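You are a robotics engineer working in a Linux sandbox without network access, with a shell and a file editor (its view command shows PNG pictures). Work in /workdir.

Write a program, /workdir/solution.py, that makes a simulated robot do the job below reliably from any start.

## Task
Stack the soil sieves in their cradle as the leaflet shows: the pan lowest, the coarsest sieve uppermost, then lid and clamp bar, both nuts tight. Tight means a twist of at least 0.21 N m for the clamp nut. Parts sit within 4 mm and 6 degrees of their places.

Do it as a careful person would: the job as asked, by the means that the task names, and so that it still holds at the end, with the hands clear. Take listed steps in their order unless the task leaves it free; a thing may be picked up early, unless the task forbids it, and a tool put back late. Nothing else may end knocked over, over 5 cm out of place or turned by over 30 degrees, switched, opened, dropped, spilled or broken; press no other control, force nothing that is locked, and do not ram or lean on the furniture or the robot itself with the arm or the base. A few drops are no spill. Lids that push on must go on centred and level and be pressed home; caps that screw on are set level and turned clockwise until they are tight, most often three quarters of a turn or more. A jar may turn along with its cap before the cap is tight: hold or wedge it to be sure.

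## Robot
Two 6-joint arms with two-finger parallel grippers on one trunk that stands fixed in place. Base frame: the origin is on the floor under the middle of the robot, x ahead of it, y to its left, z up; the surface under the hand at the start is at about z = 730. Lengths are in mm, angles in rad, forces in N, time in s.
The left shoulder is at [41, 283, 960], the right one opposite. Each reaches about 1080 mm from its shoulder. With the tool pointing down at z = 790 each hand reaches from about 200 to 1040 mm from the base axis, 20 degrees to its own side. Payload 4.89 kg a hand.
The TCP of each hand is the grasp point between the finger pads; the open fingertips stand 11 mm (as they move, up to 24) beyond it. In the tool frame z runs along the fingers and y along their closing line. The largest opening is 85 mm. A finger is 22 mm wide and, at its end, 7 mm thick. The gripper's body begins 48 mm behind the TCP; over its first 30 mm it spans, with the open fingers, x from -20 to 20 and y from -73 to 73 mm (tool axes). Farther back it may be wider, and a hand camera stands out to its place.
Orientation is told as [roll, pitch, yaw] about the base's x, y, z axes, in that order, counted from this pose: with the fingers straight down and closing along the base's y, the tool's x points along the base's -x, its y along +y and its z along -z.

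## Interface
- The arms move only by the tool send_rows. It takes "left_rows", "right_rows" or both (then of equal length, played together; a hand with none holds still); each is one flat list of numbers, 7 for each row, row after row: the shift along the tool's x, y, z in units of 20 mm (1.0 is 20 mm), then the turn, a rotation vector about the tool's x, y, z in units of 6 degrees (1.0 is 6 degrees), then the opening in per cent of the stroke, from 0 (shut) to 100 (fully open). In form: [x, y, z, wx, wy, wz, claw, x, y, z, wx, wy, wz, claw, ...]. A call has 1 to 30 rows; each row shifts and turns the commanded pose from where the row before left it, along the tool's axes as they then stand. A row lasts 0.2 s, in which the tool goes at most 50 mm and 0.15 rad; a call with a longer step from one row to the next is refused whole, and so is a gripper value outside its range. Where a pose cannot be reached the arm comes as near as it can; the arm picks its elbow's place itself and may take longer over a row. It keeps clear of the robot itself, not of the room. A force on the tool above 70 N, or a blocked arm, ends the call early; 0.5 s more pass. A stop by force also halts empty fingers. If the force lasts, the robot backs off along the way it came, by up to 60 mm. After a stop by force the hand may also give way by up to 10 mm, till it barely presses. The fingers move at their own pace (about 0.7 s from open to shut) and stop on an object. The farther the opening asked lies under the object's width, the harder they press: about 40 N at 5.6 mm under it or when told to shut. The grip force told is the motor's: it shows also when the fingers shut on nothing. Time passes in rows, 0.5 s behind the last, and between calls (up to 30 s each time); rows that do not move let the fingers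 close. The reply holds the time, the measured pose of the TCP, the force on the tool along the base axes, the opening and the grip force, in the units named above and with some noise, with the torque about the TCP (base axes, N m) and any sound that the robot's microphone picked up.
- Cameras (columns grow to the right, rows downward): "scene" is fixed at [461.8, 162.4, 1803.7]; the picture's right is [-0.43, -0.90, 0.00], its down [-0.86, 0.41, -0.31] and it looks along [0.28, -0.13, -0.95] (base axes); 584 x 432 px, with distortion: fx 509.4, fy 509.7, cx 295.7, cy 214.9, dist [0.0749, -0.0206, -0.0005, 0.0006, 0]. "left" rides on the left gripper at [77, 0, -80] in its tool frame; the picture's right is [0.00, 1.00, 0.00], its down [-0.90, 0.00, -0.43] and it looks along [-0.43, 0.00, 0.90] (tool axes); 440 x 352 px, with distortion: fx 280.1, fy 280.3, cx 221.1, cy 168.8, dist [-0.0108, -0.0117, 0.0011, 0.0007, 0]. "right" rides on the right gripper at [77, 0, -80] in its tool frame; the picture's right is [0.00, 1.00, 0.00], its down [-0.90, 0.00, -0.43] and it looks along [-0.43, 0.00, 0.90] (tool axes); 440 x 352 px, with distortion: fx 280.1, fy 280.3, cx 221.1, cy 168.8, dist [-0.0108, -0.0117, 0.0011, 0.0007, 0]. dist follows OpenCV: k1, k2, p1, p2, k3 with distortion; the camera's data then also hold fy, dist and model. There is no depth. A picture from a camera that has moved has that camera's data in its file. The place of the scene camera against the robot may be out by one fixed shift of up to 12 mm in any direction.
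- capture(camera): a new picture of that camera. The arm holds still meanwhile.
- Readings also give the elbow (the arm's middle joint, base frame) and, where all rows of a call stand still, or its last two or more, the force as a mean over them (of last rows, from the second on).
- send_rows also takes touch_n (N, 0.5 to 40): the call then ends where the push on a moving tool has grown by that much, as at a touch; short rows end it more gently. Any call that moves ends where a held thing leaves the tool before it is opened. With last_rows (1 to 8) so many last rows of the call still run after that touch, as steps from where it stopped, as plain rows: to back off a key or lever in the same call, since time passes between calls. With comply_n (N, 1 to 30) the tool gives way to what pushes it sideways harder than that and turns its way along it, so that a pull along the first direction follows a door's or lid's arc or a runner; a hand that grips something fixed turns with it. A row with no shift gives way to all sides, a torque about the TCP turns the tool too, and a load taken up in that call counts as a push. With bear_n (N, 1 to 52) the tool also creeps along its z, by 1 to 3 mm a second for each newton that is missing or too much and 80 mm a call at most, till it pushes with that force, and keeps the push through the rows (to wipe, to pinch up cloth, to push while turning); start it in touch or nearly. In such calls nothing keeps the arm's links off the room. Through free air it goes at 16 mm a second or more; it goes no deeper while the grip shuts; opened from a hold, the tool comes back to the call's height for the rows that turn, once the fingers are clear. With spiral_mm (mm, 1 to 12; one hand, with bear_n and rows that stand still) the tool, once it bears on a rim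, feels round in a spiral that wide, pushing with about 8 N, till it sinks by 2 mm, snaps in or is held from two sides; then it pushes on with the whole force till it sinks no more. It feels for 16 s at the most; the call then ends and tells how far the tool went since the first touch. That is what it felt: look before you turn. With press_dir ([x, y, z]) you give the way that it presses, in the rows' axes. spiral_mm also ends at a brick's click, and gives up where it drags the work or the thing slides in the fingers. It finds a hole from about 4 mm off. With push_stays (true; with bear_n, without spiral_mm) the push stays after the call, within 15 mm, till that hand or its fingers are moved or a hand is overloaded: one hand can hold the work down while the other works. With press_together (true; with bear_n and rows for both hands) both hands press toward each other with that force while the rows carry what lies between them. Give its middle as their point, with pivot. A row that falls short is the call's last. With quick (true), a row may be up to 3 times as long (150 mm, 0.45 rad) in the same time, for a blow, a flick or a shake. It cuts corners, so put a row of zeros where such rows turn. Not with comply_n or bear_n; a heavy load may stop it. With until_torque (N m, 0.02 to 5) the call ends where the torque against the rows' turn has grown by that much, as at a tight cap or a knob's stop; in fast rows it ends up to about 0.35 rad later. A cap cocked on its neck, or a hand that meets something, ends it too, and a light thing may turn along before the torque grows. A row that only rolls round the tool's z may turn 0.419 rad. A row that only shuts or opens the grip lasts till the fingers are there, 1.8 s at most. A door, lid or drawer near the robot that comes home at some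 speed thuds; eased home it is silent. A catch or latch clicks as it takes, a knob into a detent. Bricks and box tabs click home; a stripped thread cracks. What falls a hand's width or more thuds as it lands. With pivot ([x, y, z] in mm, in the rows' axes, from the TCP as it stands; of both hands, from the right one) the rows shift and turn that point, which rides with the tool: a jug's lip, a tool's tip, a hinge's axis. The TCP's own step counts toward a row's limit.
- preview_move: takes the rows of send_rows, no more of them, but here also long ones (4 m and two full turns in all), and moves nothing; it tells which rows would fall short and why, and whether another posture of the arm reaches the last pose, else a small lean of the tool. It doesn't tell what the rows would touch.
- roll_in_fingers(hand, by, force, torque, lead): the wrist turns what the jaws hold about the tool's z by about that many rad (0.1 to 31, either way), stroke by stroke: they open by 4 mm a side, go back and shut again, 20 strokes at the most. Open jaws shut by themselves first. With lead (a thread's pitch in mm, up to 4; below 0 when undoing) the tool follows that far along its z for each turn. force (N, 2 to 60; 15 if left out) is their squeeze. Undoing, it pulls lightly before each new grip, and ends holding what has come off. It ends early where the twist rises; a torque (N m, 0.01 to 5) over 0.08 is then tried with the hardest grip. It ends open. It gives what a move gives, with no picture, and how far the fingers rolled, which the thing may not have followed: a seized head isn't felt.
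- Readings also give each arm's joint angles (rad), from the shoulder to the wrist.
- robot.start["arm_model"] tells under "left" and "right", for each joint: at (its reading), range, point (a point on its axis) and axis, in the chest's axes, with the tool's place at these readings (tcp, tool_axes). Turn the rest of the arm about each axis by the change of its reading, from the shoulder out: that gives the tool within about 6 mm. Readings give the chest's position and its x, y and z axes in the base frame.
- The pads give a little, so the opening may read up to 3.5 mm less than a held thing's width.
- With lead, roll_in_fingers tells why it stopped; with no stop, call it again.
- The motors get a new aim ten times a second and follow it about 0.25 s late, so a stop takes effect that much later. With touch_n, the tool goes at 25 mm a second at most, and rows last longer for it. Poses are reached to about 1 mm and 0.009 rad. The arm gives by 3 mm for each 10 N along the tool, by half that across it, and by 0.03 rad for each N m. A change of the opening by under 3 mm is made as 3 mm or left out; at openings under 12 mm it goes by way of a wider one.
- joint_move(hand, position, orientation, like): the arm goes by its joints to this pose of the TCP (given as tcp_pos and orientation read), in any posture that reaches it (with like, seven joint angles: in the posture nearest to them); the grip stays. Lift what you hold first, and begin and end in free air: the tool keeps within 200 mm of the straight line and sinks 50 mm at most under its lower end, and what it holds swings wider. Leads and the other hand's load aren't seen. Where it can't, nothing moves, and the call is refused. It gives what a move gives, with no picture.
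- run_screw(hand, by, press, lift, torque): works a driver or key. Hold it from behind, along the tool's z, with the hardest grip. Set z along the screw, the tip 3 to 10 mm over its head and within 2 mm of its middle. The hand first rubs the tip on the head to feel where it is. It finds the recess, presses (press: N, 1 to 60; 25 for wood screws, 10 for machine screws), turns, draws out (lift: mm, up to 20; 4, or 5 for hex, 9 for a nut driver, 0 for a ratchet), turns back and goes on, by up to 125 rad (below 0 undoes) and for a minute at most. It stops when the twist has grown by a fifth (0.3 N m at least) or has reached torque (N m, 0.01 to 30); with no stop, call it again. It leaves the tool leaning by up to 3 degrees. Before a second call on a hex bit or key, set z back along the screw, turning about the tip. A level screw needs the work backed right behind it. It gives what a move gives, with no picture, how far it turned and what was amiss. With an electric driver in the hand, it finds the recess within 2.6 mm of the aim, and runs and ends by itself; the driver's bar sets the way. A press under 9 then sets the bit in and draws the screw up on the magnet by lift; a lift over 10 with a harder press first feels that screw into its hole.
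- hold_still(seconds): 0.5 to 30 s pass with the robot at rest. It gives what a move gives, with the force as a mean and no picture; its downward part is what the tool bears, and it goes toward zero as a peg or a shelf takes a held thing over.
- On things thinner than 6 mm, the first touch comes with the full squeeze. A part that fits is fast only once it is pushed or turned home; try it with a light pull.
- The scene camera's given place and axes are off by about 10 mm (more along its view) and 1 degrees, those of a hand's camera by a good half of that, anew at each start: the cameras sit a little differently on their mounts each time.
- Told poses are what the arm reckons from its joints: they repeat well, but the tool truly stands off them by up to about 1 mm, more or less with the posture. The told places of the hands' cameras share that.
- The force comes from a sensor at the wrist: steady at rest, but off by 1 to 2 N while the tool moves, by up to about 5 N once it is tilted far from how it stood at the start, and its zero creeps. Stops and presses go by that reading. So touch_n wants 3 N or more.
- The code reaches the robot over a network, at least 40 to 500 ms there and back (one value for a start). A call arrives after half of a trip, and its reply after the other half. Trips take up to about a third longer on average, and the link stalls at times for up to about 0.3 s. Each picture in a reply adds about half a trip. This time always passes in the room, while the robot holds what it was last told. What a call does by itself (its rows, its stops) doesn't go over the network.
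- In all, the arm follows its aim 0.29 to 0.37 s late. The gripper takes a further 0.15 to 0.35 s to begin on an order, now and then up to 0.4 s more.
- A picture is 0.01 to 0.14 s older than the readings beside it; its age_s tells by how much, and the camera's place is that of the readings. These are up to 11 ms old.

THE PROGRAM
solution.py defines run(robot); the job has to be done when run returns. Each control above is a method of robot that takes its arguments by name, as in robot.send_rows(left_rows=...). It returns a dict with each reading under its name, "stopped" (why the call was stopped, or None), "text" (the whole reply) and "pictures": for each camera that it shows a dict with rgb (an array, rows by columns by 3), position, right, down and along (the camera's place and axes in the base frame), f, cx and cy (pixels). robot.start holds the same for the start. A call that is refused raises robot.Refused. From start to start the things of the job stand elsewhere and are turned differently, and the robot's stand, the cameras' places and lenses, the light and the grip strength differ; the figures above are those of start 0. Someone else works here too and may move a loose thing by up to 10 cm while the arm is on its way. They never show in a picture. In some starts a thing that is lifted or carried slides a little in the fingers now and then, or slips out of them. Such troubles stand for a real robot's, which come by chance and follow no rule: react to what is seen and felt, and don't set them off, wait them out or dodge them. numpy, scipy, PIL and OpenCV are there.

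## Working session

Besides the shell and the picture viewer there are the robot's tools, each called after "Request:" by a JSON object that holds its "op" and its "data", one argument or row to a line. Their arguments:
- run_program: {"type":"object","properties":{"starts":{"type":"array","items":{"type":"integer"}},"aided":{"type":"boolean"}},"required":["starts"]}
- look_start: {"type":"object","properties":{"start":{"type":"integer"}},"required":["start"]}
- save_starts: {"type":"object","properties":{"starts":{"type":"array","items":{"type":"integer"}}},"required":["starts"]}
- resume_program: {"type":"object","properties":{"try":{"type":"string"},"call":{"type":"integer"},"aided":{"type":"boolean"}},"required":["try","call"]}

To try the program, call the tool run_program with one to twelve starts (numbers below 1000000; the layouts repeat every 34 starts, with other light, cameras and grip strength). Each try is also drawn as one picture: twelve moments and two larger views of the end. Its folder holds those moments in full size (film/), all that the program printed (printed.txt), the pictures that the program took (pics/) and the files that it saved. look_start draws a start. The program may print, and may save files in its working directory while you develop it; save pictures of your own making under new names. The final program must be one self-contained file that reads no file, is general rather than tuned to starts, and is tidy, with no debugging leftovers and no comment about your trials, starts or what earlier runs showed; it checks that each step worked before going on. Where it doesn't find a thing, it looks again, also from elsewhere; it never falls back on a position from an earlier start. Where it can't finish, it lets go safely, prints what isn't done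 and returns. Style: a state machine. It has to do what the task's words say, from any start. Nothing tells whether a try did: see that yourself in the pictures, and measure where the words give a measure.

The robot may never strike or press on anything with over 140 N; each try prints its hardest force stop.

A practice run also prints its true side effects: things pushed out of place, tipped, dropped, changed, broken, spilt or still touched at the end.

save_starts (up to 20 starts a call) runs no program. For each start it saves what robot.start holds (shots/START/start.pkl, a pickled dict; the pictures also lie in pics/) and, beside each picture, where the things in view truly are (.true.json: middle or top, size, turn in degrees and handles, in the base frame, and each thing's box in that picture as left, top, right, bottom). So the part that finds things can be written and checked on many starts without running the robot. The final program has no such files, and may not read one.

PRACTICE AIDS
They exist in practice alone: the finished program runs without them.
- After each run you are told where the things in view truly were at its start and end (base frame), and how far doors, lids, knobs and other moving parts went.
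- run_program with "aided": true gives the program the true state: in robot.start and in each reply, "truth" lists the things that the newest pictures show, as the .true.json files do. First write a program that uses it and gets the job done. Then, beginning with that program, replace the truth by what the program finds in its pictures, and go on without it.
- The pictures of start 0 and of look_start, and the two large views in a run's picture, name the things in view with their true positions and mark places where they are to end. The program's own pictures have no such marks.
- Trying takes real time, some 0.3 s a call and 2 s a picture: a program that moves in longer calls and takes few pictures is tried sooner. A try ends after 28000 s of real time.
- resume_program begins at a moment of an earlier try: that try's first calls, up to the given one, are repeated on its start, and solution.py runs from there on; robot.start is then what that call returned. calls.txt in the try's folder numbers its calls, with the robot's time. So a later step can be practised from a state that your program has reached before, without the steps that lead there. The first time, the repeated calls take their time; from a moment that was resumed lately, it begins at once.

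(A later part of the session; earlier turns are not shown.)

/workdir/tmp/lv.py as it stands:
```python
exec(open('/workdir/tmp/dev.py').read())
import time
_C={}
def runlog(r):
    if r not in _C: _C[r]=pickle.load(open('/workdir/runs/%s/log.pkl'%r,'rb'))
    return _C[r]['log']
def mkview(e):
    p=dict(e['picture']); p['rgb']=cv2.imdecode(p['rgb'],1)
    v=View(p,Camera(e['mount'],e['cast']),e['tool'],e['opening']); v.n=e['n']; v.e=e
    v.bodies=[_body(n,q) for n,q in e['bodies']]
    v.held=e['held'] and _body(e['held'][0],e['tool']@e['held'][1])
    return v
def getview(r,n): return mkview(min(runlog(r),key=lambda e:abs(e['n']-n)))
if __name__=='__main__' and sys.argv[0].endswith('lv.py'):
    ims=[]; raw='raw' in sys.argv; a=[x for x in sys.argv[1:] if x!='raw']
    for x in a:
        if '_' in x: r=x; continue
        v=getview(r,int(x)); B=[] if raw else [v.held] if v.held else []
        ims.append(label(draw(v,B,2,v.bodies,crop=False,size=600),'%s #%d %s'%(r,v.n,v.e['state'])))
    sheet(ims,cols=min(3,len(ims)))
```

View /workdir/runs/033_start2049/film.png

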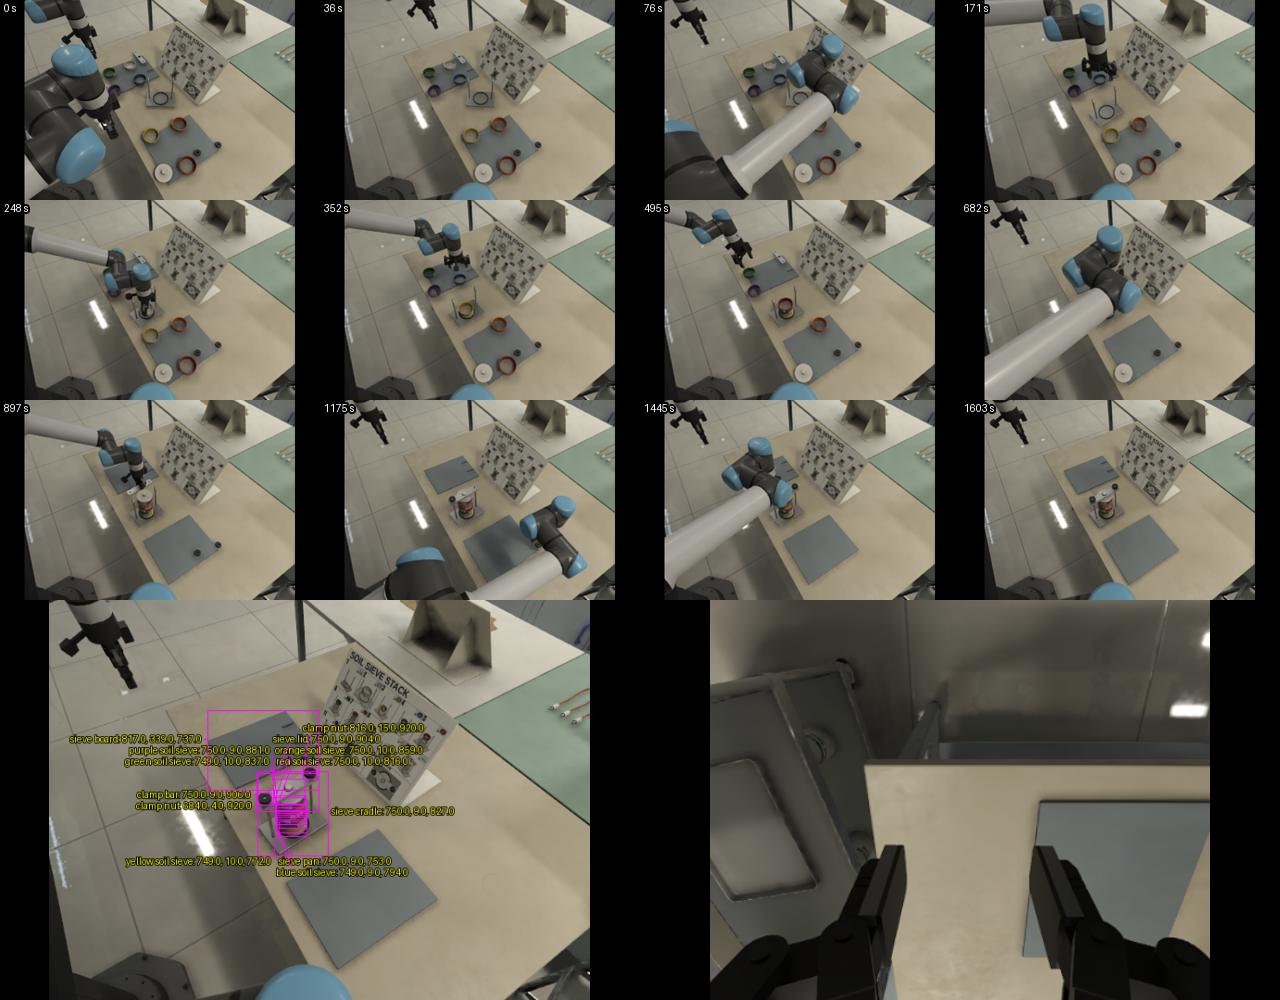

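Request:
{"op": "run_program", "data": {
  "starts": [2052,2053,2054,2055,2056,2057,2058,2059,2060,2061,2062,2063]
}}

```text
start 2052: the program ran to its end; ended at 1454 s after 560 calls; force stops 0; side effects: none; picture: runs/034_start2052/film.png
truly, at the start (base frame, mm): sieve cradle middle [743.0, -51.0, 827.0], turned 100.0 degrees; sieve pan middle [815.0, 371.0, 749.0], turned -86.0 degrees; yellow soil sieve middle [678.0, -242.0, 752.0], turned 76.0 degrees; blue soil sieve middle [751.0, 217.0, 752.0], turned 94.0 degrees; red soil sieve middle [833.0, -347.0, 752.0], turned -86.0 degrees; green soil sieve middle [691.0, 406.0, 752.0], turned -99.0 degrees; orange soil sieve middle [835.0, -231.0, 752.0], turned -99.0 degrees; purple soil sieve middle [647.0, 249.0, 751.0], turned -90.0 degrees; sieve lid middle [718.0, -345.0, 752.0], turned -91.0 degrees; clamp bar middle [957.0, 323.0, 743.0], turned -156.0 degrees; clamp nut middle [916.0, -218.0, 746.0], turned -158.0 degrees; clamp nut middle [916.0, -420.0, 742.0], turned -30.0 degrees; sieve board middle [799.0, 311.0, 737.0], turned -86.0 degrees; clamp board middle [814.0, -289.0, 734.0], turned -91.0 degrees
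truly, at the end (base frame, mm): sieve cradle middle [743.0, -51.0, 827.0], turned 100.0 degrees; sieve pan middle [743.0, -51.0, 753.0], turned -115.0 degrees; yellow soil sieve middle [743.0, -51.0, 772.0], turned 127.0 degrees; blue soil sieve middle [743.0, -50.0, 794.0], turned 71.0 degrees; red soil sieve middle [743.0, -51.0, 816.0], turned -31.0 degrees; green soil sieve middle [743.0, -50.0, 838.0], turned -144.0 degrees; orange soil sieve middle [743.0, -50.0, 860.0], turned -49.0 degrees; purple soil sieve middle [743.0, -51.0, 882.0], turned -133.0 degrees; sieve lid middle [743.0, -51.0, 904.0], turned -39.0 degrees; clamp bar middle [743.0, -51.0, 907.0], turned 100.0 degrees; clamp nut middle [755.0, -116.0, 921.0], turned 160.0 degrees; clamp nut middle [731.0, 14.0, 921.0], turned -36.0 degrees; clamp board middle [814.0, -289.0, 734.0], turned -91.0 degrees
#560 done: the sieves are stacked and clamped

start 2053: the program ran to its end; ended at 1397 s after 591 calls; force stops 0; side effects: none; picture: runs/034_start2053/film.png
truly, at the start (base frame, mm): sieve cradle middle [736.0, -72.0, 827.0], turned 156.0 degrees; sieve pan middle [842.0, 417.0, 749.0], turned -17.0 degrees; yellow soil sieve middle [654.0, -231.0, 752.0], turned 110.0 degrees; blue soil sieve middle [843.0, 206.0, 752.0], turned -119.0 degrees; red soil sieve middle [808.0, -356.0, 752.0], turned -85.0 degrees; green soil sieve middle [671.0, 418.0, 752.0], turned -18.0 degrees; orange soil sieve middle [808.0, -240.0, 752.0], turned -98.0 degrees; purple soil sieve middle [667.0, 228.0, 752.0], turned 125.0 degrees; sieve lid middle [690.0, -429.0, 751.0], turned -74.0 degrees; clamp bar middle [938.0, 330.0, 751.0], turned -89.0 degrees; clamp nut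 middle [913.0, -221.0, 746.0], turned -10.0 degrees; clamp nut middle [920.0, -290.0, 746.0], turned 165.0 degrees; sieve board middle [818.0, 328.0, 737.0], turned -89.0 degrees; clamp board middle [788.0, -298.0, 734.0], turned -90.0 degrees
truly, at the end (base frame, mm): sieve cradle middle [736.0, -72.0, 827.0], turned 156.0 degrees; sieve pan middle [735.0, -72.0, 753.0], turned -96.0 degrees; yellow soil sieve middle [736.0, -72.0, 772.0], turned 125.0 degrees; blue soil sieve middle [736.0, -72.0, 794.0], turned -167.0 degrees; red soil sieve middle [736.0, -72.0, 816.0], turned -69.0 degrees; green soil sieve middle [736.0, -72.0, 837.0], turned -97.0 degrees; orange soil sieve middle [736.0, -72.0, 859.0], turned -82.0 degrees; purple soil sieve middle [736.0, -72.0, 881.0], turned 96.0 degrees; sieve lid middle [737.0, -72.0, 904.0], turned -42.0 degrees; clamp bar middle [736.0, -72.0, 906.0], turned 156.0 degrees; clamp nut middle [676.0, -45.0, 920.0], turned 138.0 degrees; clamp nut middle [796.0, -99.0, 920.0], turned -74.0 degrees; clamp board middle [788.0, -298.0, 734.0], turned -90.0 degrees; sieve board middle [818.0, 328.0, 737.0], turned -89.0 degrees
#591 done: the sieves are stacked and clamped

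start 2054: the program ran to its end; ended at 1411 s after 625 calls; force stops 0; side effects: none; picture: runs/034_start2054/film.png
truly, at the start (base frame, mm): sieve cradle middle [883.0, -64.0, 827.0], turned 104.0 degrees; sieve pan middle [869.0, 329.0, 749.0], turned -128.0 degrees; yellow soil sieve middle [677.0, -305.0, 752.0], turned 90.0 degrees; blue soil sieve middle [807.0, 202.0, 752.0], turned 76.0 degrees; red soil sieve middle [798.0, -513.0, 752.0], turned 143.0 degrees; green soil sieve middle [705.0, 289.0, 752.0], turned -79.0 degrees; orange soil sieve middle [795.0, -302.0, 752.0], turned -170.0 degrees; purple soil sieve middle [693.0, 174.0, 752.0], turned -99.0 degrees; sieve lid middle [666.0, -472.0, 752.0], turned 177.0 degrees; clamp bar middle [899.0, 170.0, 751.0], turned -104.0 degrees; clamp nut middle [791.0, -382.0, 746.0], turned 34.0 degrees; clamp nut middle [893.0, -512.0, 746.0], turned -102.0 degrees; sieve board middle [793.0, 222.0, 737.0], turned -96.0 degrees
truly, at the end (base frame, mm): sieve cradle middle [809.0, -21.0, 827.0], turned 131.0 degrees; sieve pan middle [808.0, -20.0, 753.0], turned -136.0 degrees; yellow soil sieve middle [808.0, -21.0, 772.0], turned 90.0 degrees; blue soil sieve middle [808.0, -20.0, 794.0], turned 73.0 degrees; red soil sieve middle [809.0, -21.0, 816.0], turned 159.0 degrees; green soil sieve middle [809.0, -21.0, 838.0], turned -87.0 degrees; orange soil sieve middle [808.0, -21.0, 860.0], turned -139.0 degrees; purple soil sieve middle [808.0, -20.0, 882.0], turned -107.0 degrees; sieve lid middle [808.0, -21.0, 904.0], turned -172.0 degrees; clamp bar middle [808.0, -20.0, 907.0], turned 132.0 degrees; clamp nut middle [852.0, -70.0, 921.0], turned 22.0 degrees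; clamp board middle [800.0, -411.0, 734.0], turned -84.0 degrees
#625 done: the sieves are stacked and clamped

start 2055: the program ran to its end; ended at 1799 s after 746 calls; force stops 0; side effects: none; picture: runs/034_start2055/film.png
truly, at the start (base frame, mm): sieve cradle middle [794.0, -138.0, 827.0], turned 120.0 degrees; sieve pan middle [817.0, 255.0, 749.0], turned -90.0 degrees; yellow soil sieve middle [647.0, -314.0, 752.0], turned 97.0 degrees; blue soil sieve middle [818.0, 139.0, 752.0], turned -104.0 degrees; red soil sieve middle [823.0, -513.0, 752.0], turned 180.0 degrees; green soil sieve middle [663.0, 293.0, 752.0], turned -137.0 degrees; orange soil sieve middle [815.0, -369.0, 752.0], turned -4.0 degrees; purple soil sieve middle [697.0, 78.0, 752.0], turned 88.0 degrees; sieve lid middle [671.0, -490.0, 752.0], turned -13.0 degrees; clamp bar middle [957.0, 216.0, 745.0], turned 76.0 degrees; clamp nut middle [905.0, -320.0, 746.0], turned 94.0 degrees; clamp nut middle [931.0, -525.0, 746.0], turned -51.0 degrees; sieve board middle [797.0, 196.0, 737.0], turned -90.0 degrees
truly, at the end (base frame, mm): sieve cradle middle [768.0, -74.0, 827.0], turned 121.0 degrees; sieve pan middle [768.0, -74.0, 753.0], turned -103.0 degrees; yellow soil sieve middle [768.0, -74.0, 772.0], turned 88.0 degrees; blue soil sieve middle [768.0, -74.0, 794.0], turned -107.0 degrees; red soil sieve middle [768.0, -74.0, 816.0], turned -174.0 degrees; green soil sieve middle [768.0, -74.0, 838.0], turned -155.0 degrees; orange soil sieve middle [768.0, -73.0, 860.0], turned -13.0 degrees; purple soil sieve middle [768.0, -74.0, 882.0], turned 79.0 degrees; sieve lid middle [768.0, -73.0, 904.0], turned -17.0 degrees; clamp bar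 middle [768.0, -73.0, 907.0], turned -59.0 degrees; clamp nut middle [734.0, -18.0, 921.0], turned 2.0 degrees; clamp nut middle [803.0, -130.0, 921.0], turned -147.0 degrees; clamp board middle [804.0, -412.0, 734.0], turned -88.0 degrees
#746 done: the sieves are stacked and clamped

start 2056: the program ran to its end; ended at 1504 s after 666 calls; force stops 0; side effects: none; picture: runs/034_start2056/film.png
truly, at the start (base frame, mm): sieve cradle middle [777.0, 108.0, 827.0], turned 65.0 degrees; sieve pan middle [817.0, 475.0, 748.0], turned -53.0 degrees; yellow soil sieve middle [689.0, -204.0, 752.0], turned 62.0 degrees; blue soil sieve middle [820.0, 292.0, 752.0], turned -104.0 degrees; red soil sieve middle [844.0, -380.0, 751.0], turned -166.0 degrees; green soil sieve middle [663.0, 450.0, 752.0], turned 39.0 degrees; orange soil sieve middle [822.0, -196.0, 752.0], turned -101.0 degrees; purple soil sieve middle [705.0, 292.0, 752.0], turned -93.0 degrees; sieve lid middle [687.0, -360.0, 752.0], turned 79.0 degrees; clamp bar middle [920.0, 350.0, 751.0], turned -90.0 degrees; clamp nut middle [926.0, -195.0, 746.0], turned 64.0 degrees; clamp nut middle [928.0, -346.0, 746.0], turned 101.0 degrees; clamp board middle [798.0, -253.0, 734.0], turned -93.0 degrees; sieve board middle [800.0, 350.0, 737.0], turned -90.0 degrees
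truly, at the end (base frame, mm): sieve cradle middle [729.0, 62.0, 827.0], turned 83.0 degrees; sieve pan middle [729.0, 62.0, 753.0], turned -115.0 degrees; yellow soil sieve middle [728.0, 62.0, 772.0], turned 67.0 degrees; blue soil sieve middle [728.0, 62.0, 794.0], turned -151.0 degrees; red soil sieve middle [728.0, 62.0, 816.0], turned -116.0 degrees; green soil sieve middle [728.0, 62.0, 837.0], turned -23.0 degrees; orange soil sieve middle [728.0, 62.0, 859.0], turned -69.0 degrees; purple soil sieve middle [728.0, 62.0, 881.0], turned -151.0 degrees; sieve lid middle [728.0, 62.0, 904.0], turned 117.0 degrees; clamp bar middle [728.0, 62.0, 906.0], turned 83.0 degrees; clamp nut middle [720.0, -4.0, 920.0], turned -99.0 degrees; clamp nut middle [737.0, 127.0, 920.0], turned 174.0 degrees; sieve board middle [800.0, 350.0, 737.0], turned -90.0 degrees
#666 done: the sieves are stacked and clamped

start 2057: the program ran to its end; ended at 1591 s after 656 calls; force stops 0; side effects: none; picture: runs/034_start2057/film.png
truly, at the start (base frame, mm): sieve cradle middle [865.0, -98.0, 827.0], turned 93.0 degrees; sieve pan middle [824.0, 289.0, 749.0], turned -88.0 degrees; yellow soil sieve middle [682.0, -320.0, 752.0], turned 32.0 degrees; blue soil sieve middle [838.0, 119.0, 752.0], turned 75.0 degrees; red soil sieve middle [827.0, -502.0, 752.0], turned 72.0 degrees; green soil sieve middle [707.0, 306.0, 752.0], turned 74.0 degrees; orange soil sieve middle [831.0, -300.0, 752.0], turned 94.0 degrees; purple soil sieve middle [670.0, 123.0, 752.0], turned -141.0 degrees; sieve lid middle [674.0, -482.0, 752.0], turned 44.0 degrees; clamp bar middle [924.0, 330.0, 746.0], turned -73.0 degrees; clamp nut middle [951.0, -290.0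, 746.0], turned 44.0 degrees; clamp nut middle [934.0, -505.0, 746.0], turned 122.0 degrees; clamp board middle [809.0, -405.0, 734.0], turned -87.0 degrees; sieve board middle [806.0, 230.0, 737.0], turned -88.0 degrees
truly, at the end (base frame, mm): sieve cradle middle [805.0, -34.0, 827.0], turned 117.0 degrees; sieve pan middle [805.0, -34.0, 753.0], turned -110.0 degrees; yellow soil sieve middle [804.0, -34.0, 772.0], turned 19.0 degrees; blue soil sieve middle [804.0, -34.0, 794.0], turned 52.0 degrees; red soil sieve middle [804.0, -34.0, 816.0], turned 74.0 degrees; green soil sieve middle [805.0, -34.0, 837.0], turned 52.0 degrees; orange soil sieve middle [804.0, -34.0, 859.0], turned 81.0 degrees; purple soil sieve middle [804.0, -34.0, 881.0], turned -149.0 degrees; sieve lid middle [804.0, -34.0, 904.0], turned 42.0 degrees; clamp bar middle [805.0, -35.0, 906.0], turned -62.0 degrees; clamp nut middle [774.0, 25.0, 920.0], turned -161.0 degrees; clamp nut middle [835.0, -93.0, 920.0], turned 169.0 degrees; clamp board middle [809.0, -405.0, 734.0], turned -87.0 degrees
#656 done: the sieves are stacked and clamped

start 2058: the program ran to its end; ended at 1996 s after 764 calls; force stops 0; side effects: none; picture: runs/034_start2058/film.png
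truly, at the start (base frame, mm): sieve cradle middle [919.0, 45.0, 827.0], turned -116.0 degrees; sieve pan middle [885.0, 349.0, 749.0], turned -89.0 degrees; yellow soil sieve middle [733.0, -179.0, 752.0], turned 24.0 degrees; blue soil sieve middle [898.0, 245.0, 752.0], turned 3.0 degrees; red soil sieve middle [841.0, -377.0, 752.0], turned 179.0 degrees; green soil sieve middle [758.0, 402.0, 752.0], turned -106.0 degrees; orange soil sieve middle [876.0, -208.0, 752.0], turned -97.0 degrees; purple soil sieve middle [746.0, 183.0, 752.0], turned 95.0 degrees; sieve lid middle [693.0, -348.0, 752.0], turned 177.0 degrees; clamp bar middle [975.0, 410.0, 744.0], turned 99.0 degrees; clamp nut middle [948.0, -301.0, 746.0], turned -114.0 degrees; clamp nut middle [934.0, -386.0, 746.0], turned 85.0 degrees; sieve board middle [866.0, 291.0, 737.0], turned -89.0 degrees; clamp board middle [839.0, -273.0, 734.0], turned -89.0 degrees
truly, at the end (base frame, mm): sieve cradle middle [815.0, 0.0, 827.0], turned -57.0 degrees; sieve pan middle [814.0, 0.0, 753.0], turned -71.0 degrees; yellow soil sieve middle [814.0, 0.0, 772.0], turned 2.0 degrees; blue soil sieve middle [814.0, 0.0, 794.0], turned -14.0 degrees; red soil sieve middle [814.0, 0.0, 816.0], turned 167.0 degrees; green soil sieve middle [815.0, 0.0, 837.0], turned -136.0 degrees; orange soil sieve middle [815.0, 0.0, 859.0], turned -104.0 degrees; purple soil sieve middle [814.0, 0.0, 881.0], turned 84.0 degrees; sieve lid middle [815.0, 0.0, 904.0], turned 165.0 degrees; clamp bar middle [815.0, 0.0, 906.0], turned -57.0 degrees; clamp nut middle [779.0, 55.0, 920.0], turned -18.0 degrees; clamp nut middle [850.0, -55.0, 920.0], turned 85.0 degrees
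#436 GRASP: stopped in row 5 (left hand): the held thing left the tool
#469 CARRY: stopped in row 6 (left hand): the held thing left the tool
#493 GRASP: stopped in row 5 (left hand): the held thing left the tool
#522 CARRY: stopped in row 13 (left hand): the held thing left the tool
#764 done: the sieves are stacked and clamped

start 2059: the program ran to its end; ended at 2322 s after 963 calls; force stops 0; side effects: none; picture: runs/034_start2059/film.png
truly, at the start (base frame, mm): sieve cradle middle [811.0, -95.0, 827.0], turned 113.0 degrees; sieve pan middle [812.0, 294.0, 749.0], turned -83.0 degrees; yellow soil sieve middle [683.0, -264.0, 752.0], turned -96.0 degrees; blue soil sieve middle [844.0, 127.0, 752.0], turned -122.0 degrees; red soil sieve middle [832.0, -412.0, 752.0], turned -84.0 degrees; green soil sieve middle [697.0, 280.0, 752.0], turned -66.0 degrees; orange soil sieve middle [830.0, -296.0, 752.0], turned -97.0 degrees; purple soil sieve middle [648.0, 151.0, 750.0], turned -103.0 degrees; sieve lid middle [668.0, -416.0, 752.0], turned -159.0 degrees; clamp bar middle [923.0, 306.0, 750.0], turned 84.0 degrees; clamp nut middle [907.0, -349.0, 746.0], turned 97.0 degrees; clamp nut middle [952.0, -410.0, 746.0], turned 140.0 degrees; sieve board middle [799.0, 234.0, 737.0], turned -83.0 degrees; clamp board middle [811.0, -355.0, 734.0], turned -89.0 degrees
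truly, at the end (base frame, mm): sieve cradle middle [789.0, -46.0, 827.0], turned 108.0 degrees; sieve pan middle [789.0, -46.0, 753.0], turned -101.0 degrees; sieve lid middle [790.0, -46.0, 904.0], turned -81.0 degrees; clamp bar middle [789.0, -46.0, 906.0], turned 108.0 degrees; clamp nut middle [810.0, -109.0, 920.0], turned -101.0 degrees; clamp board middle [811.0, -355.0, 734.0], turned -89.0 degrees
#467 CARRY: stopped in row 5 (left hand): the held thing left the tool
#566 GRASP: stopped in row 5 (left hand): the held thing left the tool
#963 done: the sieves are stacked and clamped

start 2060: the program ran to its end; ended at 1631 s after 636 calls; force stops 0; side effects: none; picture: runs/034_start2060/film.png
truly, at the start (base frame, mm): sieve cradle middle [770.0, 30.0, 827.0], turned -98.0 degrees; sieve pan middle [821.0, 466.0, 749.0], turned -90.0 degrees; yellow soil sieve middle [687.0, -152.0, 752.0], turned 53.0 degrees; blue soil sieve middle [829.0, 340.0, 752.0], turned 23.0 degrees; red soil sieve middle [827.0, -269.0, 752.0], turned -83.0 degrees; green soil sieve middle [643.0, 525.0, 750.0], turned 152.0 degrees; orange soil sieve middle [834.0, -138.0, 752.0], turned 81.0 degrees; purple soil sieve middle [676.0, 346.0, 752.0], turned 120.0 degrees; sieve lid middle [663.0, -306.0, 752.0], turned -143.0 degrees; clamp bar middle [921.0, 408.0, 751.0], turned -90.0 degrees; clamp nut middle [913.0, -237.0, 746.0], turned -15.0 degrees; clamp nut middle [908.0, -78.0, 741.0], turned 166.0 degrees; sieve board middle [801.0, 408.0, 737.0], turned -90.0 degrees; clamp board middle [805.0, -212.0, 734.0], turned -88.0 degrees
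truly, at the end (base frame, mm): sieve cradle middle [756.0, 30.0, 827.0], turned -90.0 degrees; sieve pan middle [756.0, 30.0, 753.0], turned -144.0 degrees; yellow soil sieve middle [756.0, 30.0, 772.0], turned 78.0 degrees; blue soil sieve middle [755.0, 30.0, 794.0], turned -16.0 degrees; red soil sieve middle [755.0, 30.0, 816.0], turned -43.0 degrees; green soil sieve middle [755.0, 30.0, 837.0], turned 82.0 degrees; orange soil sieve middle [755.0, 30.0, 859.0], turned 107.0 degrees; purple soil sieve middle [756.0, 30.0, 881.0], turned 71.0 degrees; sieve lid middle [756.0, 30.0, 904.0], turned -96.0 degrees; clamp bar middle [756.0, 30.0, 906.0], turned 90.0 degrees; clamp nut middle [755.0, 96.0, 920.0], turned 94.0 degrees; clamp nut middle [756.0, -36.0, 920.0], turned -158.0 degrees; sieve board middle [801.0, 408.0, 737.0], turned -90.0 degrees; sample jar middle [637.0, -868.0, 895.0], turned -179.0 degrees
#636 done: the sieves are stacked and clamped

start 2061: the program ran to its end; ended at 1603 s after 731 calls; force stops 0; side effects: none; picture: runs/034_start2061/film.png
truly, at the start (base frame, mm): sieve cradle middle [835.0, -36.0, 827.0], turned -55.0 degrees; sieve pan middle [875.0, 328.0, 749.0], turned 151.0 degrees; yellow soil sieve middle [731.0, -270.0, 752.0], turned 164.0 degrees; blue soil sieve middle [889.0, 150.0, 752.0], turned -88.0 degrees; red soil sieve middle [858.0, -443.0, 752.0], turned -171.0 degrees; green soil sieve middle [697.0, 275.0, 752.0], turned -46.0 degrees; orange soil sieve middle [887.0, -228.0, 751.0], turned 96.0 degrees; purple soil sieve middle [725.0, 134.0, 752.0], turned -32.0 degrees; sieve lid middle [723.0, -389.0, 752.0], turned 1.0 degrees; clamp bar middle [1007.0, 301.0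, 747.0], turned -114.0 degrees; clamp nut middle [960.0, -389.0, 746.0], turned -75.0 degrees; clamp nut middle [957.0, -482.0, 741.0], turned 171.0 degrees
truly, at the end (base frame, mm): sieve cradle middle [813.0, -10.0, 827.0], turned -58.0 degrees; sieve pan middle [813.0, -9.0, 753.0], turned 132.0 degrees; yellow soil sieve middle [813.0, -10.0, 772.0], turned 155.0 degrees; blue soil sieve middle [812.0, -9.0, 794.0], turned -86.0 degrees; red soil sieve middle [812.0, -10.0, 816.0], turned -165.0 degrees; green soil sieve middle [812.0, -10.0, 838.0], turned -58.0 degrees; orange soil sieve middle [812.0, -10.0, 860.0], turned 87.0 degrees; purple soil sieve middle [812.0, -10.0, 882.0], turned -35.0 degrees; sieve lid middle [812.0, -10.0, 904.0], turned -3.0 degrees; clamp bar middle [813.0, -10.0, 907.0], turned 121.0 degrees; clamp nut middle [848.0, -66.0, 921.0], turned -51.0 degrees; clamp nut middle [778.0, 47.0, 921.0], turned -178.0 degrees; clamp board middle [855.0, -355.0, 734.0], turned -88.0 degrees
#731 done: the sieves are stacked and clamped

start 2062: the program ran to its end; ended at 1399 s after 587 calls; force stops 0; side effects: none; picture: runs/034_start2062/film.png
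truly, at the start (base frame, mm): sieve cradle middle [748.0, -39.0, 827.0], turned 69.0 degrees; sieve pan middle [839.0, 402.0, 749.0], turned 91.0 degrees; yellow soil sieve middle [640.0, -267.0, 751.0], turned -148.0 degrees; blue soil sieve middle [825.0, 245.0, 752.0], turned -104.0 degrees; red soil sieve middle [775.0, -361.0, 752.0], turned 95.0 degrees; green soil sieve middle [680.0, 367.0, 752.0], turned 109.0 degrees; orange soil sieve middle [892.0, -290.0, 752.0], turned -71.0 degrees; purple soil sieve middle [707.0, 223.0, 752.0], turned -168.0 degrees; sieve lid middle [637.0, -407.0, 751.0], turned 143.0 degrees; clamp bar middle [925.0, 302.0, 751.0], turned -90.0 degrees; clamp nut middle [942.0, -176.0, 739.0], turned 107.0 degrees; clamp nut middle [925.0, -384.0, 746.0], turned -82.0 degrees; sieve board middle [805.0, 303.0, 737.0], turned -90.0 degrees; clamp board middle [796.0, -314.0, 734.0], turned -88.0 degrees
truly, at the end (base frame, mm): sieve cradle middle [748.0, -39.0, 827.0], turned 69.0 degrees; sieve pan middle [748.0, -39.0, 753.0], turned 16.0 degrees; yellow soil sieve middle [748.0, -39.0, 772.0], turned -127.0 degrees; blue soil sieve middle [748.0, -39.0, 794.0], turned -165.0 degrees; purple soil sieve middle [747.0, -39.0, 881.0], turned 120.0 degrees; sieve lid middle [746.0, -40.0, 904.0], turned -177.0 degrees; clamp bar middle [747.0, -39.0, 906.0], turned -111.0 degrees; clamp nut middle [724.0, -101.0, 920.0], turned -53.0 degrees; clamp board middle [796.0, -314.0, 734.0], turned -88.0 degrees; sieve board middle [805.0, 303.0, 737.0], turned -90.0 degrees
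#587 done: the sieves are stacked and clamped

start 2063: the program ran to its end; ended at 1598 s after 696 calls; force stops 0; side effects: none; picture: runs/034_start2063/film.png
truly, at the start (base frame, mm): sieve cradle middle [885.0, -137.0, 827.0], turned 65.0 degrees; sieve pan middle [855.0, 268.0, 749.0], turned -16.0 degrees; yellow soil sieve middle [762.0, -357.0, 752.0], turned -83.0 degrees; blue soil sieve middle [883.0, 124.0, 752.0], turned 57.0 degrees; red soil sieve middle [863.0, -470.0, 752.0], turned 3.0 degrees; green soil sieve middle [691.0, 323.0, 750.0], turned -145.0 degrees; orange soil sieve middle [877.0, -361.0, 752.0], turned -100.0 degrees; purple soil sieve middle [752.0, 114.0, 752.0], turned -27.0 degrees; sieve lid middle [737.0, -518.0, 752.0], turned 124.0 degrees; clamp bar middle [977.0, 225.0, 751.0], turned -83.0 degrees; clamp nut middle [1002.0, -435.0, 746.0], turned 11.0 degrees; clamp nut middle [972.0, -525.0, 746.0], turned 74.0 degrees; clamp board middle [855.0, -419.0, 734.0], turned -92.0 degrees; sieve board middle [858.0, 210.0, 737.0], turned -83.0 degrees
truly, at the end (base frame, mm): sieve cradle middle [801.0, -36.0, 827.0], turned 110.0 degrees; sieve pan middle [800.0, -36.0, 753.0], turned -41.0 degrees; yellow soil sieve middle [800.0, -36.0, 772.0], turned -103.0 degrees; blue soil sieve middle [800.0, -36.0, 794.0], turned 48.0 degrees; red soil sieve middle [800.0, -36.0, 816.0], turned 94.0 degrees; green soil sieve middle [800.0, -36.0, 837.0], turned 176.0 degrees; orange soil sieve middle [800.0, -36.0, 859.0], turned -41.0 degrees; purple soil sieve middle [800.0, -36.0, 881.0], turned -42.0 degrees; sieve lid middle [800.0, -36.0, 904.0], turned 106.0 degrees; clamp bar middle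 [800.0, -36.0, 906.0], turned -70.0 degrees; clamp nut middle [823.0, -98.0, 920.0], turned -158.0 degrees; clamp nut middle [778.0, 26.0, 920.0], turned 127.0 degrees; clamp board middle [855.0, -419.0, 734.0], turned -92.0 degrees
#696 done: the sieves are stacked and clamped
```

View /workdir/runs/034_start2059/film.png

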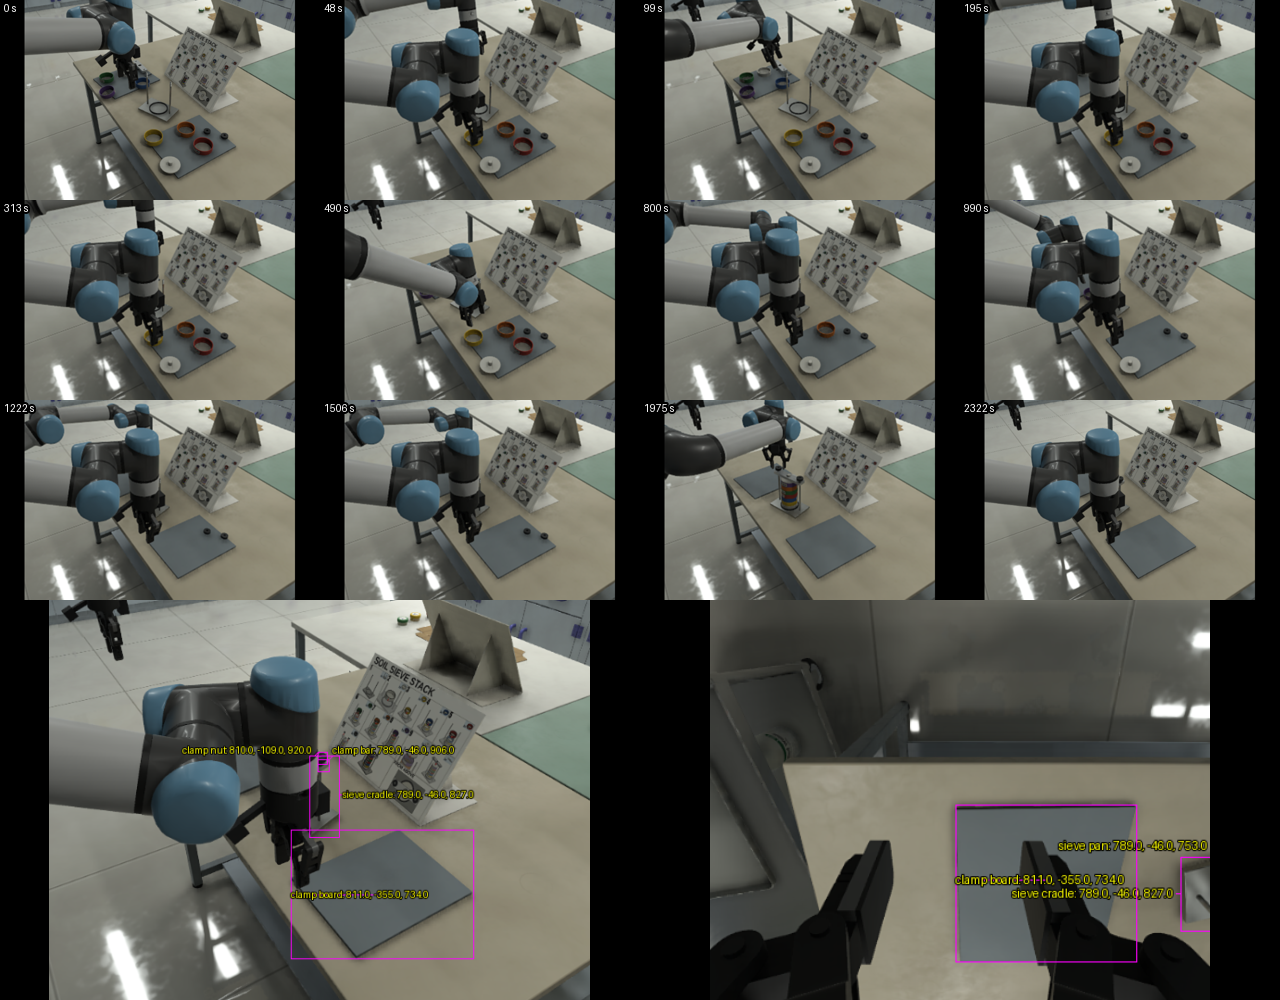

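```bash
cd /workdir && for r in runs/034_*; do echo "== $r"; grep -E "NO \[|None|none|SET_ASIDE|UPTURNED|False|-> SEARCH|RAKE|RECOVER|-> SURVEY" $r/log.txt | cut -c1-130 | head -24; done; for s in 2054 2059 2062; do echo; echo $s; grep -E "torque|seen nut" runs/034_start$s/log.txt | tail -5 | cut -c1-170; done
```

```text
== runs/034_start2052
== runs/034_start2053
== runs/034_start2054
== runs/034_start2055
#523 t1046 c4 l grasp -> SET_ASIDE held [ -0.7  -0.5 -27.1] t5.2 y-0 m0.67 w34.8
== runs/034_start2056
      seen yellow sieve: NO [160, 163, 167]
#163 t284 c2 r grasp -> SEARCH 
== runs/034_start2057
      seen nut: NO [516, 519, 523]
#519 t1122 c1 r grasp -> SEARCH 
== runs/034_start2058
#436 t909 c0 l recover -> SEARCH 
#469 t981 c0 l recover -> SEARCH 
#493 t1040 c0 l recover -> SEARCH 
#522 t1109 c0 l recover -> SEARCH 
== runs/034_start2059
#467 t957 c0 l recover -> SEARCH 
#566 t1172 c0 l recover -> SEARCH 
      feel_in False off [-0.6  0.6 12. ] w52.5 F[0.1 0.  1.1]
      feel_in False off [-0.7  0.3 12.1] w52.5 F[-0.5  0.1  1.9]
      feel_in False off [-0.6  1.5  8.4] w52.5 F[-0.2  0.6  1.5]
      feel_in False off [-0.4 -0.1 12.1] w52.5 F[ 0.2 -0.1  1. ]
      feel_in False off [-0.7  3.2  8.5] w52.5 F[-0.3  1.1  1.1]
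      feel_in False off [-0.4  0.2 12. ] w52.5 F[-0.2  0.3  0.9]
      feel_in False off [ 0.  -3.6 13.8] w52.5 F[-0.5 -1.2  1.4]
      feel_in False off [-0.1 -3.7 13.2] w52.5 F[-0.6 -0.3  1.9]
      feel_in False off [0.4 2.5 7.9] w52.5 F[0.1 0.9 0.5]
      feel_in False off [-0.1  0.3 12.3] w52.5 F[-0.2  0.6  1.6]
      feel_in False off [-0.2  2.2  7.9] w52.5 F[-0.6  1.4  1.6]
== runs/034_start2060
== runs/034_start2061
      grip none
#478 t825 c0 l grasp -> RAKE 
#478 t838 c0 l rake -> SEARCH 
      grip none
#502 t875 c0 l grasp -> RAKE 
#502 t890 c0 l rake -> SEARCH 
      grip none
#527 t924 c0 l grasp -> RAKE 
#527 t937 c0 l rake -> SEARCH 
== runs/034_start2062
== runs/034_start2063

2054
      seen nut: [ 891.9 -512.1  738.3] t1.0 y0 m0.87 (3 views)
      seen nut: [765.1  28.9 913.2] t0.2 y36 m0.81 (3 views)
      ! #599 [852.1 -70.6 942.3] F[-0.4 -0.6  0.8] w44.8: the twist at the wrist rose to the torque asked for
      ! #610 [765.1  28.4 941.7] F[-0.2 -0.4  0.2] w44.0: the twist at the wrist rose to the torque asked for
      ! #621 [852.  -70.8 941.5] F[-0.5 -0.1  0.4] w44.0: the twist at the wrist rose to the torque asked for

2059
      seen nut: [ 951.8 -410.   738.3] t1.3 y-0 m0.88 (3 views)
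      seen nut: [768.6  16.1 913.2] t0.6 y23 m0.84 (3 views)
      ! #939 [769.   16.2 941.7] F[-0.4  0.  -1.4] w44.7: the twist at the wrist rose to the torque asked for
      ! #949 [ 809.7 -108.7  941.6] F[-0.4 -0.5 -1.2] w44.7: the twist at the wrist rose to the torque asked for
      ! #959 [768.6  16.2 941.7] F[-0.4 -0.3 -1.4] w44.5: the twist at the wrist rose to the torque asked for

2062
      seen nut: [ 924.  -383.6  738.4] t1.5 y-1 m0.86 (3 views)
      seen nut: [771.2  22.8 912.8] t0.1 y24 m0.86 (3 views)
      ! #559 [771.1  23.1 940.8] F[ 0.1  1.2 -0.3] w45.1: the twist at the wrist rose to the torque asked for
      ! #571 [ 724.2 -100.   941.7] F[0.7 0.9 0.1] w44.7: the twist at the wrist rose to the torque asked for
      ! #583 [771.3  23.4 940.5] F[0.6 0.  0.7] w44.1: the twist at the wrist rose to the torque asked for
```

```bash
cd /workdir && awk '/======== bar/{f=1} f' runs/034_start2059/log.txt | grep -vE "inspect ->|\(3 views\)" | head -75 | cut -c1-150; python3 tmp/lv.py raw 034_start2059 581 584 588
```

```text
#552 t1132 c0 l choose -> INSPECT ======== bar
      seen bar: [924.1 306.1 743.8] t6.6 y84 m0.86 (2 views)
      grip [923.  308.7 768.4] t6.6 y84 rel tilt 0 twist 81 slack 69 gap 267
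      feel_in True off [-0.1  0.3 -0.2] w34.1 F[-0.6  0.5  0.9]
      ! #566 [922.8 308.5 803.4] F[-0.5  0.6  0.5] w0.0: stopped in row 5 (left hand): the held thing left the tool
GRASP: stopped in row 5 (left hand): the held thing left the tool; the commanded pose is now the measured one
#566 t1172 c0 l recover -> SEARCH 
      look_for bar: [960.4 307.  730.4] t0.3 y97 m0.89
#568 t1187 c14 l search -> CHOOSE nut(952,-410)0.92 nut(907,-348)0.90 bar(960,307)0.89
#578 t1187 c0 l choose -> INSPECT ======== bar
      seen bar: [960.4 307.3 729.8] t0.8 y97 m0.87 (2 views)
      grip [960.1 307.5 754.5] t0.8 y-83 rel tilt 0 twist -85 slack 22 gap 253
      ! #591 [959.5 308.1 766.7] F[0.1 0.  1.1] w52.5: stopped in row 5 (left hand): touch
      feel_in False off [-0.6  0.6 12. ] w52.5 F[0.1 0.  1.1]
#584 t1233 c3 l grasp -> INSPECT 
      seen bar: [960.8 307.1 729.5] t1.3 y97 m0.86 (2 views)
      grip [960.2 307.1 754.3] t1.3 y97 rel tilt 0 twist 96 slack 24 gap 250
      ! #606 [959.4 307.6 766.9] F[-0.5  0.1  1.9] w52.5: stopped in row 6 (left hand): touch
      feel_in False off [-0.7  0.3 12.1] w52.5 F[-0.5  0.1  1.9]
#599 t1262 c3 l grasp -> INSPECT 
      seen bar: [960.8 307.3 729.7] t1.7 y97 m0.85 (2 views)
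      grip [959.5 312.6 755.8] t15.7 y-83 rel tilt 15 twist -89 slack 40 gap 305
      ! #624 [958.7 314.1 764.6] F[-0.2  0.6  1.5] w52.5: stopped in row 7 (left hand): touch
      feel_in False off [-0.6  1.5  8.4] w52.5 F[-0.2  0.6  1.5]
#616 t1294 c3 l grasp -> INSPECT 
      seen bar: [960.5 307.3 729.8] t0.9 y97 m0.86 (2 views)
      grip [960.1 307.4 754.5] t0.9 y-83 rel tilt 0 twist -85 slack 23 gap 252
      ! #640 [959.6 307.6 766.7] F[ 0.2 -0.1  1. ] w52.5: stopped in row 6 (left hand): touch
      feel_in False off [-0.4 -0.1 12.1] w52.5 F[ 0.2 -0.1  1. ]
#633 t1327 c3 l grasp -> INSPECT 
      seen bar: [960.6 307.4 729.8] t1.4 y97 m0.85 (2 views)
      grip [959.4 312.7 756.1] t15.5 y97 rel tilt 15 twist 91 slack 39 gap 305
      ! #656 [958.8 315.5 764. ] F[-0.3  1.1  1.1] w52.5: stopped in row 6 (left hand): touch
      feel_in False off [-0.7  3.2  8.5] w52.5 F[-0.3  1.1  1.1]
#649 t1356 c3 l grasp -> INSPECT 
      seen bar: [960.7 307.4 729.7] t0.9 y97 m0.87 (2 views)
      grip [960.3 307.5 754.4] t0.9 y97 rel tilt 0 twist 95 slack 23 gap 253
      ! #672 [959.8 307.7 766.6] F[-0.2  0.3  0.9] w52.5: stopped in row 6 (left hand): touch
      feel_in False off [-0.4  0.2 12. ] w52.5 F[-0.2  0.3  0.9]
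#666 t1390 c3 l grasp -> INSPECT 
      seen bar: [960.8 307.5 729.5] t1.3 y97 m0.87 (2 views)
      grip [959.8 302.2 756.6] t14.9 y-83 rel tilt 15 twist -80 slack 18 gap 193
      ! #688 [959.8 298.7 770.5] F[-0.5 -1.2  1.4] w52.5: stopped in row 6 (left hand): touch
      feel_in False off [ 0.  -3.6 13.8] w52.5 F[-0.5 -1.2  1.4]
#682 t1419 c3 l grasp -> INSPECT 
      seen bar: [960.9 307.2 729.7] t2.6 y97 m0.83 (2 views)
      grip [960.3 302.1 756.2] t14.8 y97 rel tilt 15 twist 100 slack 11 gap 196
      ! #704 [960.1 298.4 769.6] F[-0.6 -0.3  1.9] w52.5: stopped in row 6 (left hand): touch
      feel_in False off [-0.1 -3.7 13.2] w52.5 F[-0.6 -0.3  1.9]
#697 t1449 c3 l grasp -> INSPECT 
      seen bar: [960.6 307.3 729.8] t0.9 y97 m0.87 (2 views)
      grip [959.6 312.6 755.9] t15.6 y-83 rel tilt 15 twist -89 slack 36 gap 306
      ! #721 [960.  315.1 763.9] F[0.1 0.9 0.5] w52.5: stopped in row 7 (left hand): touch
      feel_in False off [0.4 2.5 7.9] w52.5 F[0.1 0.9 0.5]
#715 t1482 c3 l grasp -> INSPECT 
      seen bar: [960.6 307.4 729.8] t1.0 y97 m0.87 (2 views)
      grip [960.2 307.5 754.6] t1.0 y-83 rel tilt 0 twist -85 slack 23 gap 253
      ! #737 [960.1 307.9 766.8] F[-0.2  0.6  1.6] w52.5: stopped in row 5 (left hand): touch
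      feel_in False off [-0.1  0.3 12.3] w52.5 F[-0.2  0.6  1.6]
#730 t1515 c3 l grasp -> INSPECT 
      seen bar: [960.5 307.3 729.9] t0.9 y97 m0.87 (2 views)
      grip [959.6 312.6 756.2] t15.5 y97 rel tilt 15 twist 91 slack 37 gap 306
      ! #753 [959.4 314.8 764.1] F[-0.6  1.4  1.6] w52.5: stopped in row 7 (left hand): touch
      feel_in False off [-0.2  2.2  7.9] w52.5 F[-0.6  1.4  1.6]
#746 t1545 c3 l grasp -> INSPECT 
      seen bar: [960.6 307.4 729.8] t1.4 y97 m0.85 (2 views)
      grip [958.7 318.8 756.2] t30.5 y97 rel tilt 30 twist 86 slack 48 gap 356
      ! #771 [958.3 321.9 762.8] F[-0.6  1.4  1.3] w52.5: stopped in row 7 (left hand): touch
      feel_in True off [-0.3  5.   8.8] w34.1 F[-1.4  1.7  3.7]
#763 t1583 c3 l grasp -> CARRY held [  4.   -0.  -39.1] t30.2 y-0 m0.71 w34.1
      climb at [896.1  59.6 821.8]
#775 t1596 c0 l carry -> LINE_UP goal [784.8 -31.2 936.8] t30.2 y109 twist 125 slack 143
      base lid shift [-0.  -0.5 -0. ] m0.90
#781 t1596 c1 l line_up -> SET_DOWN held [  4.   -0.1 -39.1] t30.3 y-0 m0.75 w34.1
      ! #784 [784.6 -29.9 936.1] F[-0.6  1.4  1.4] w34.1: stopped in row 17 (left hand): touch
```

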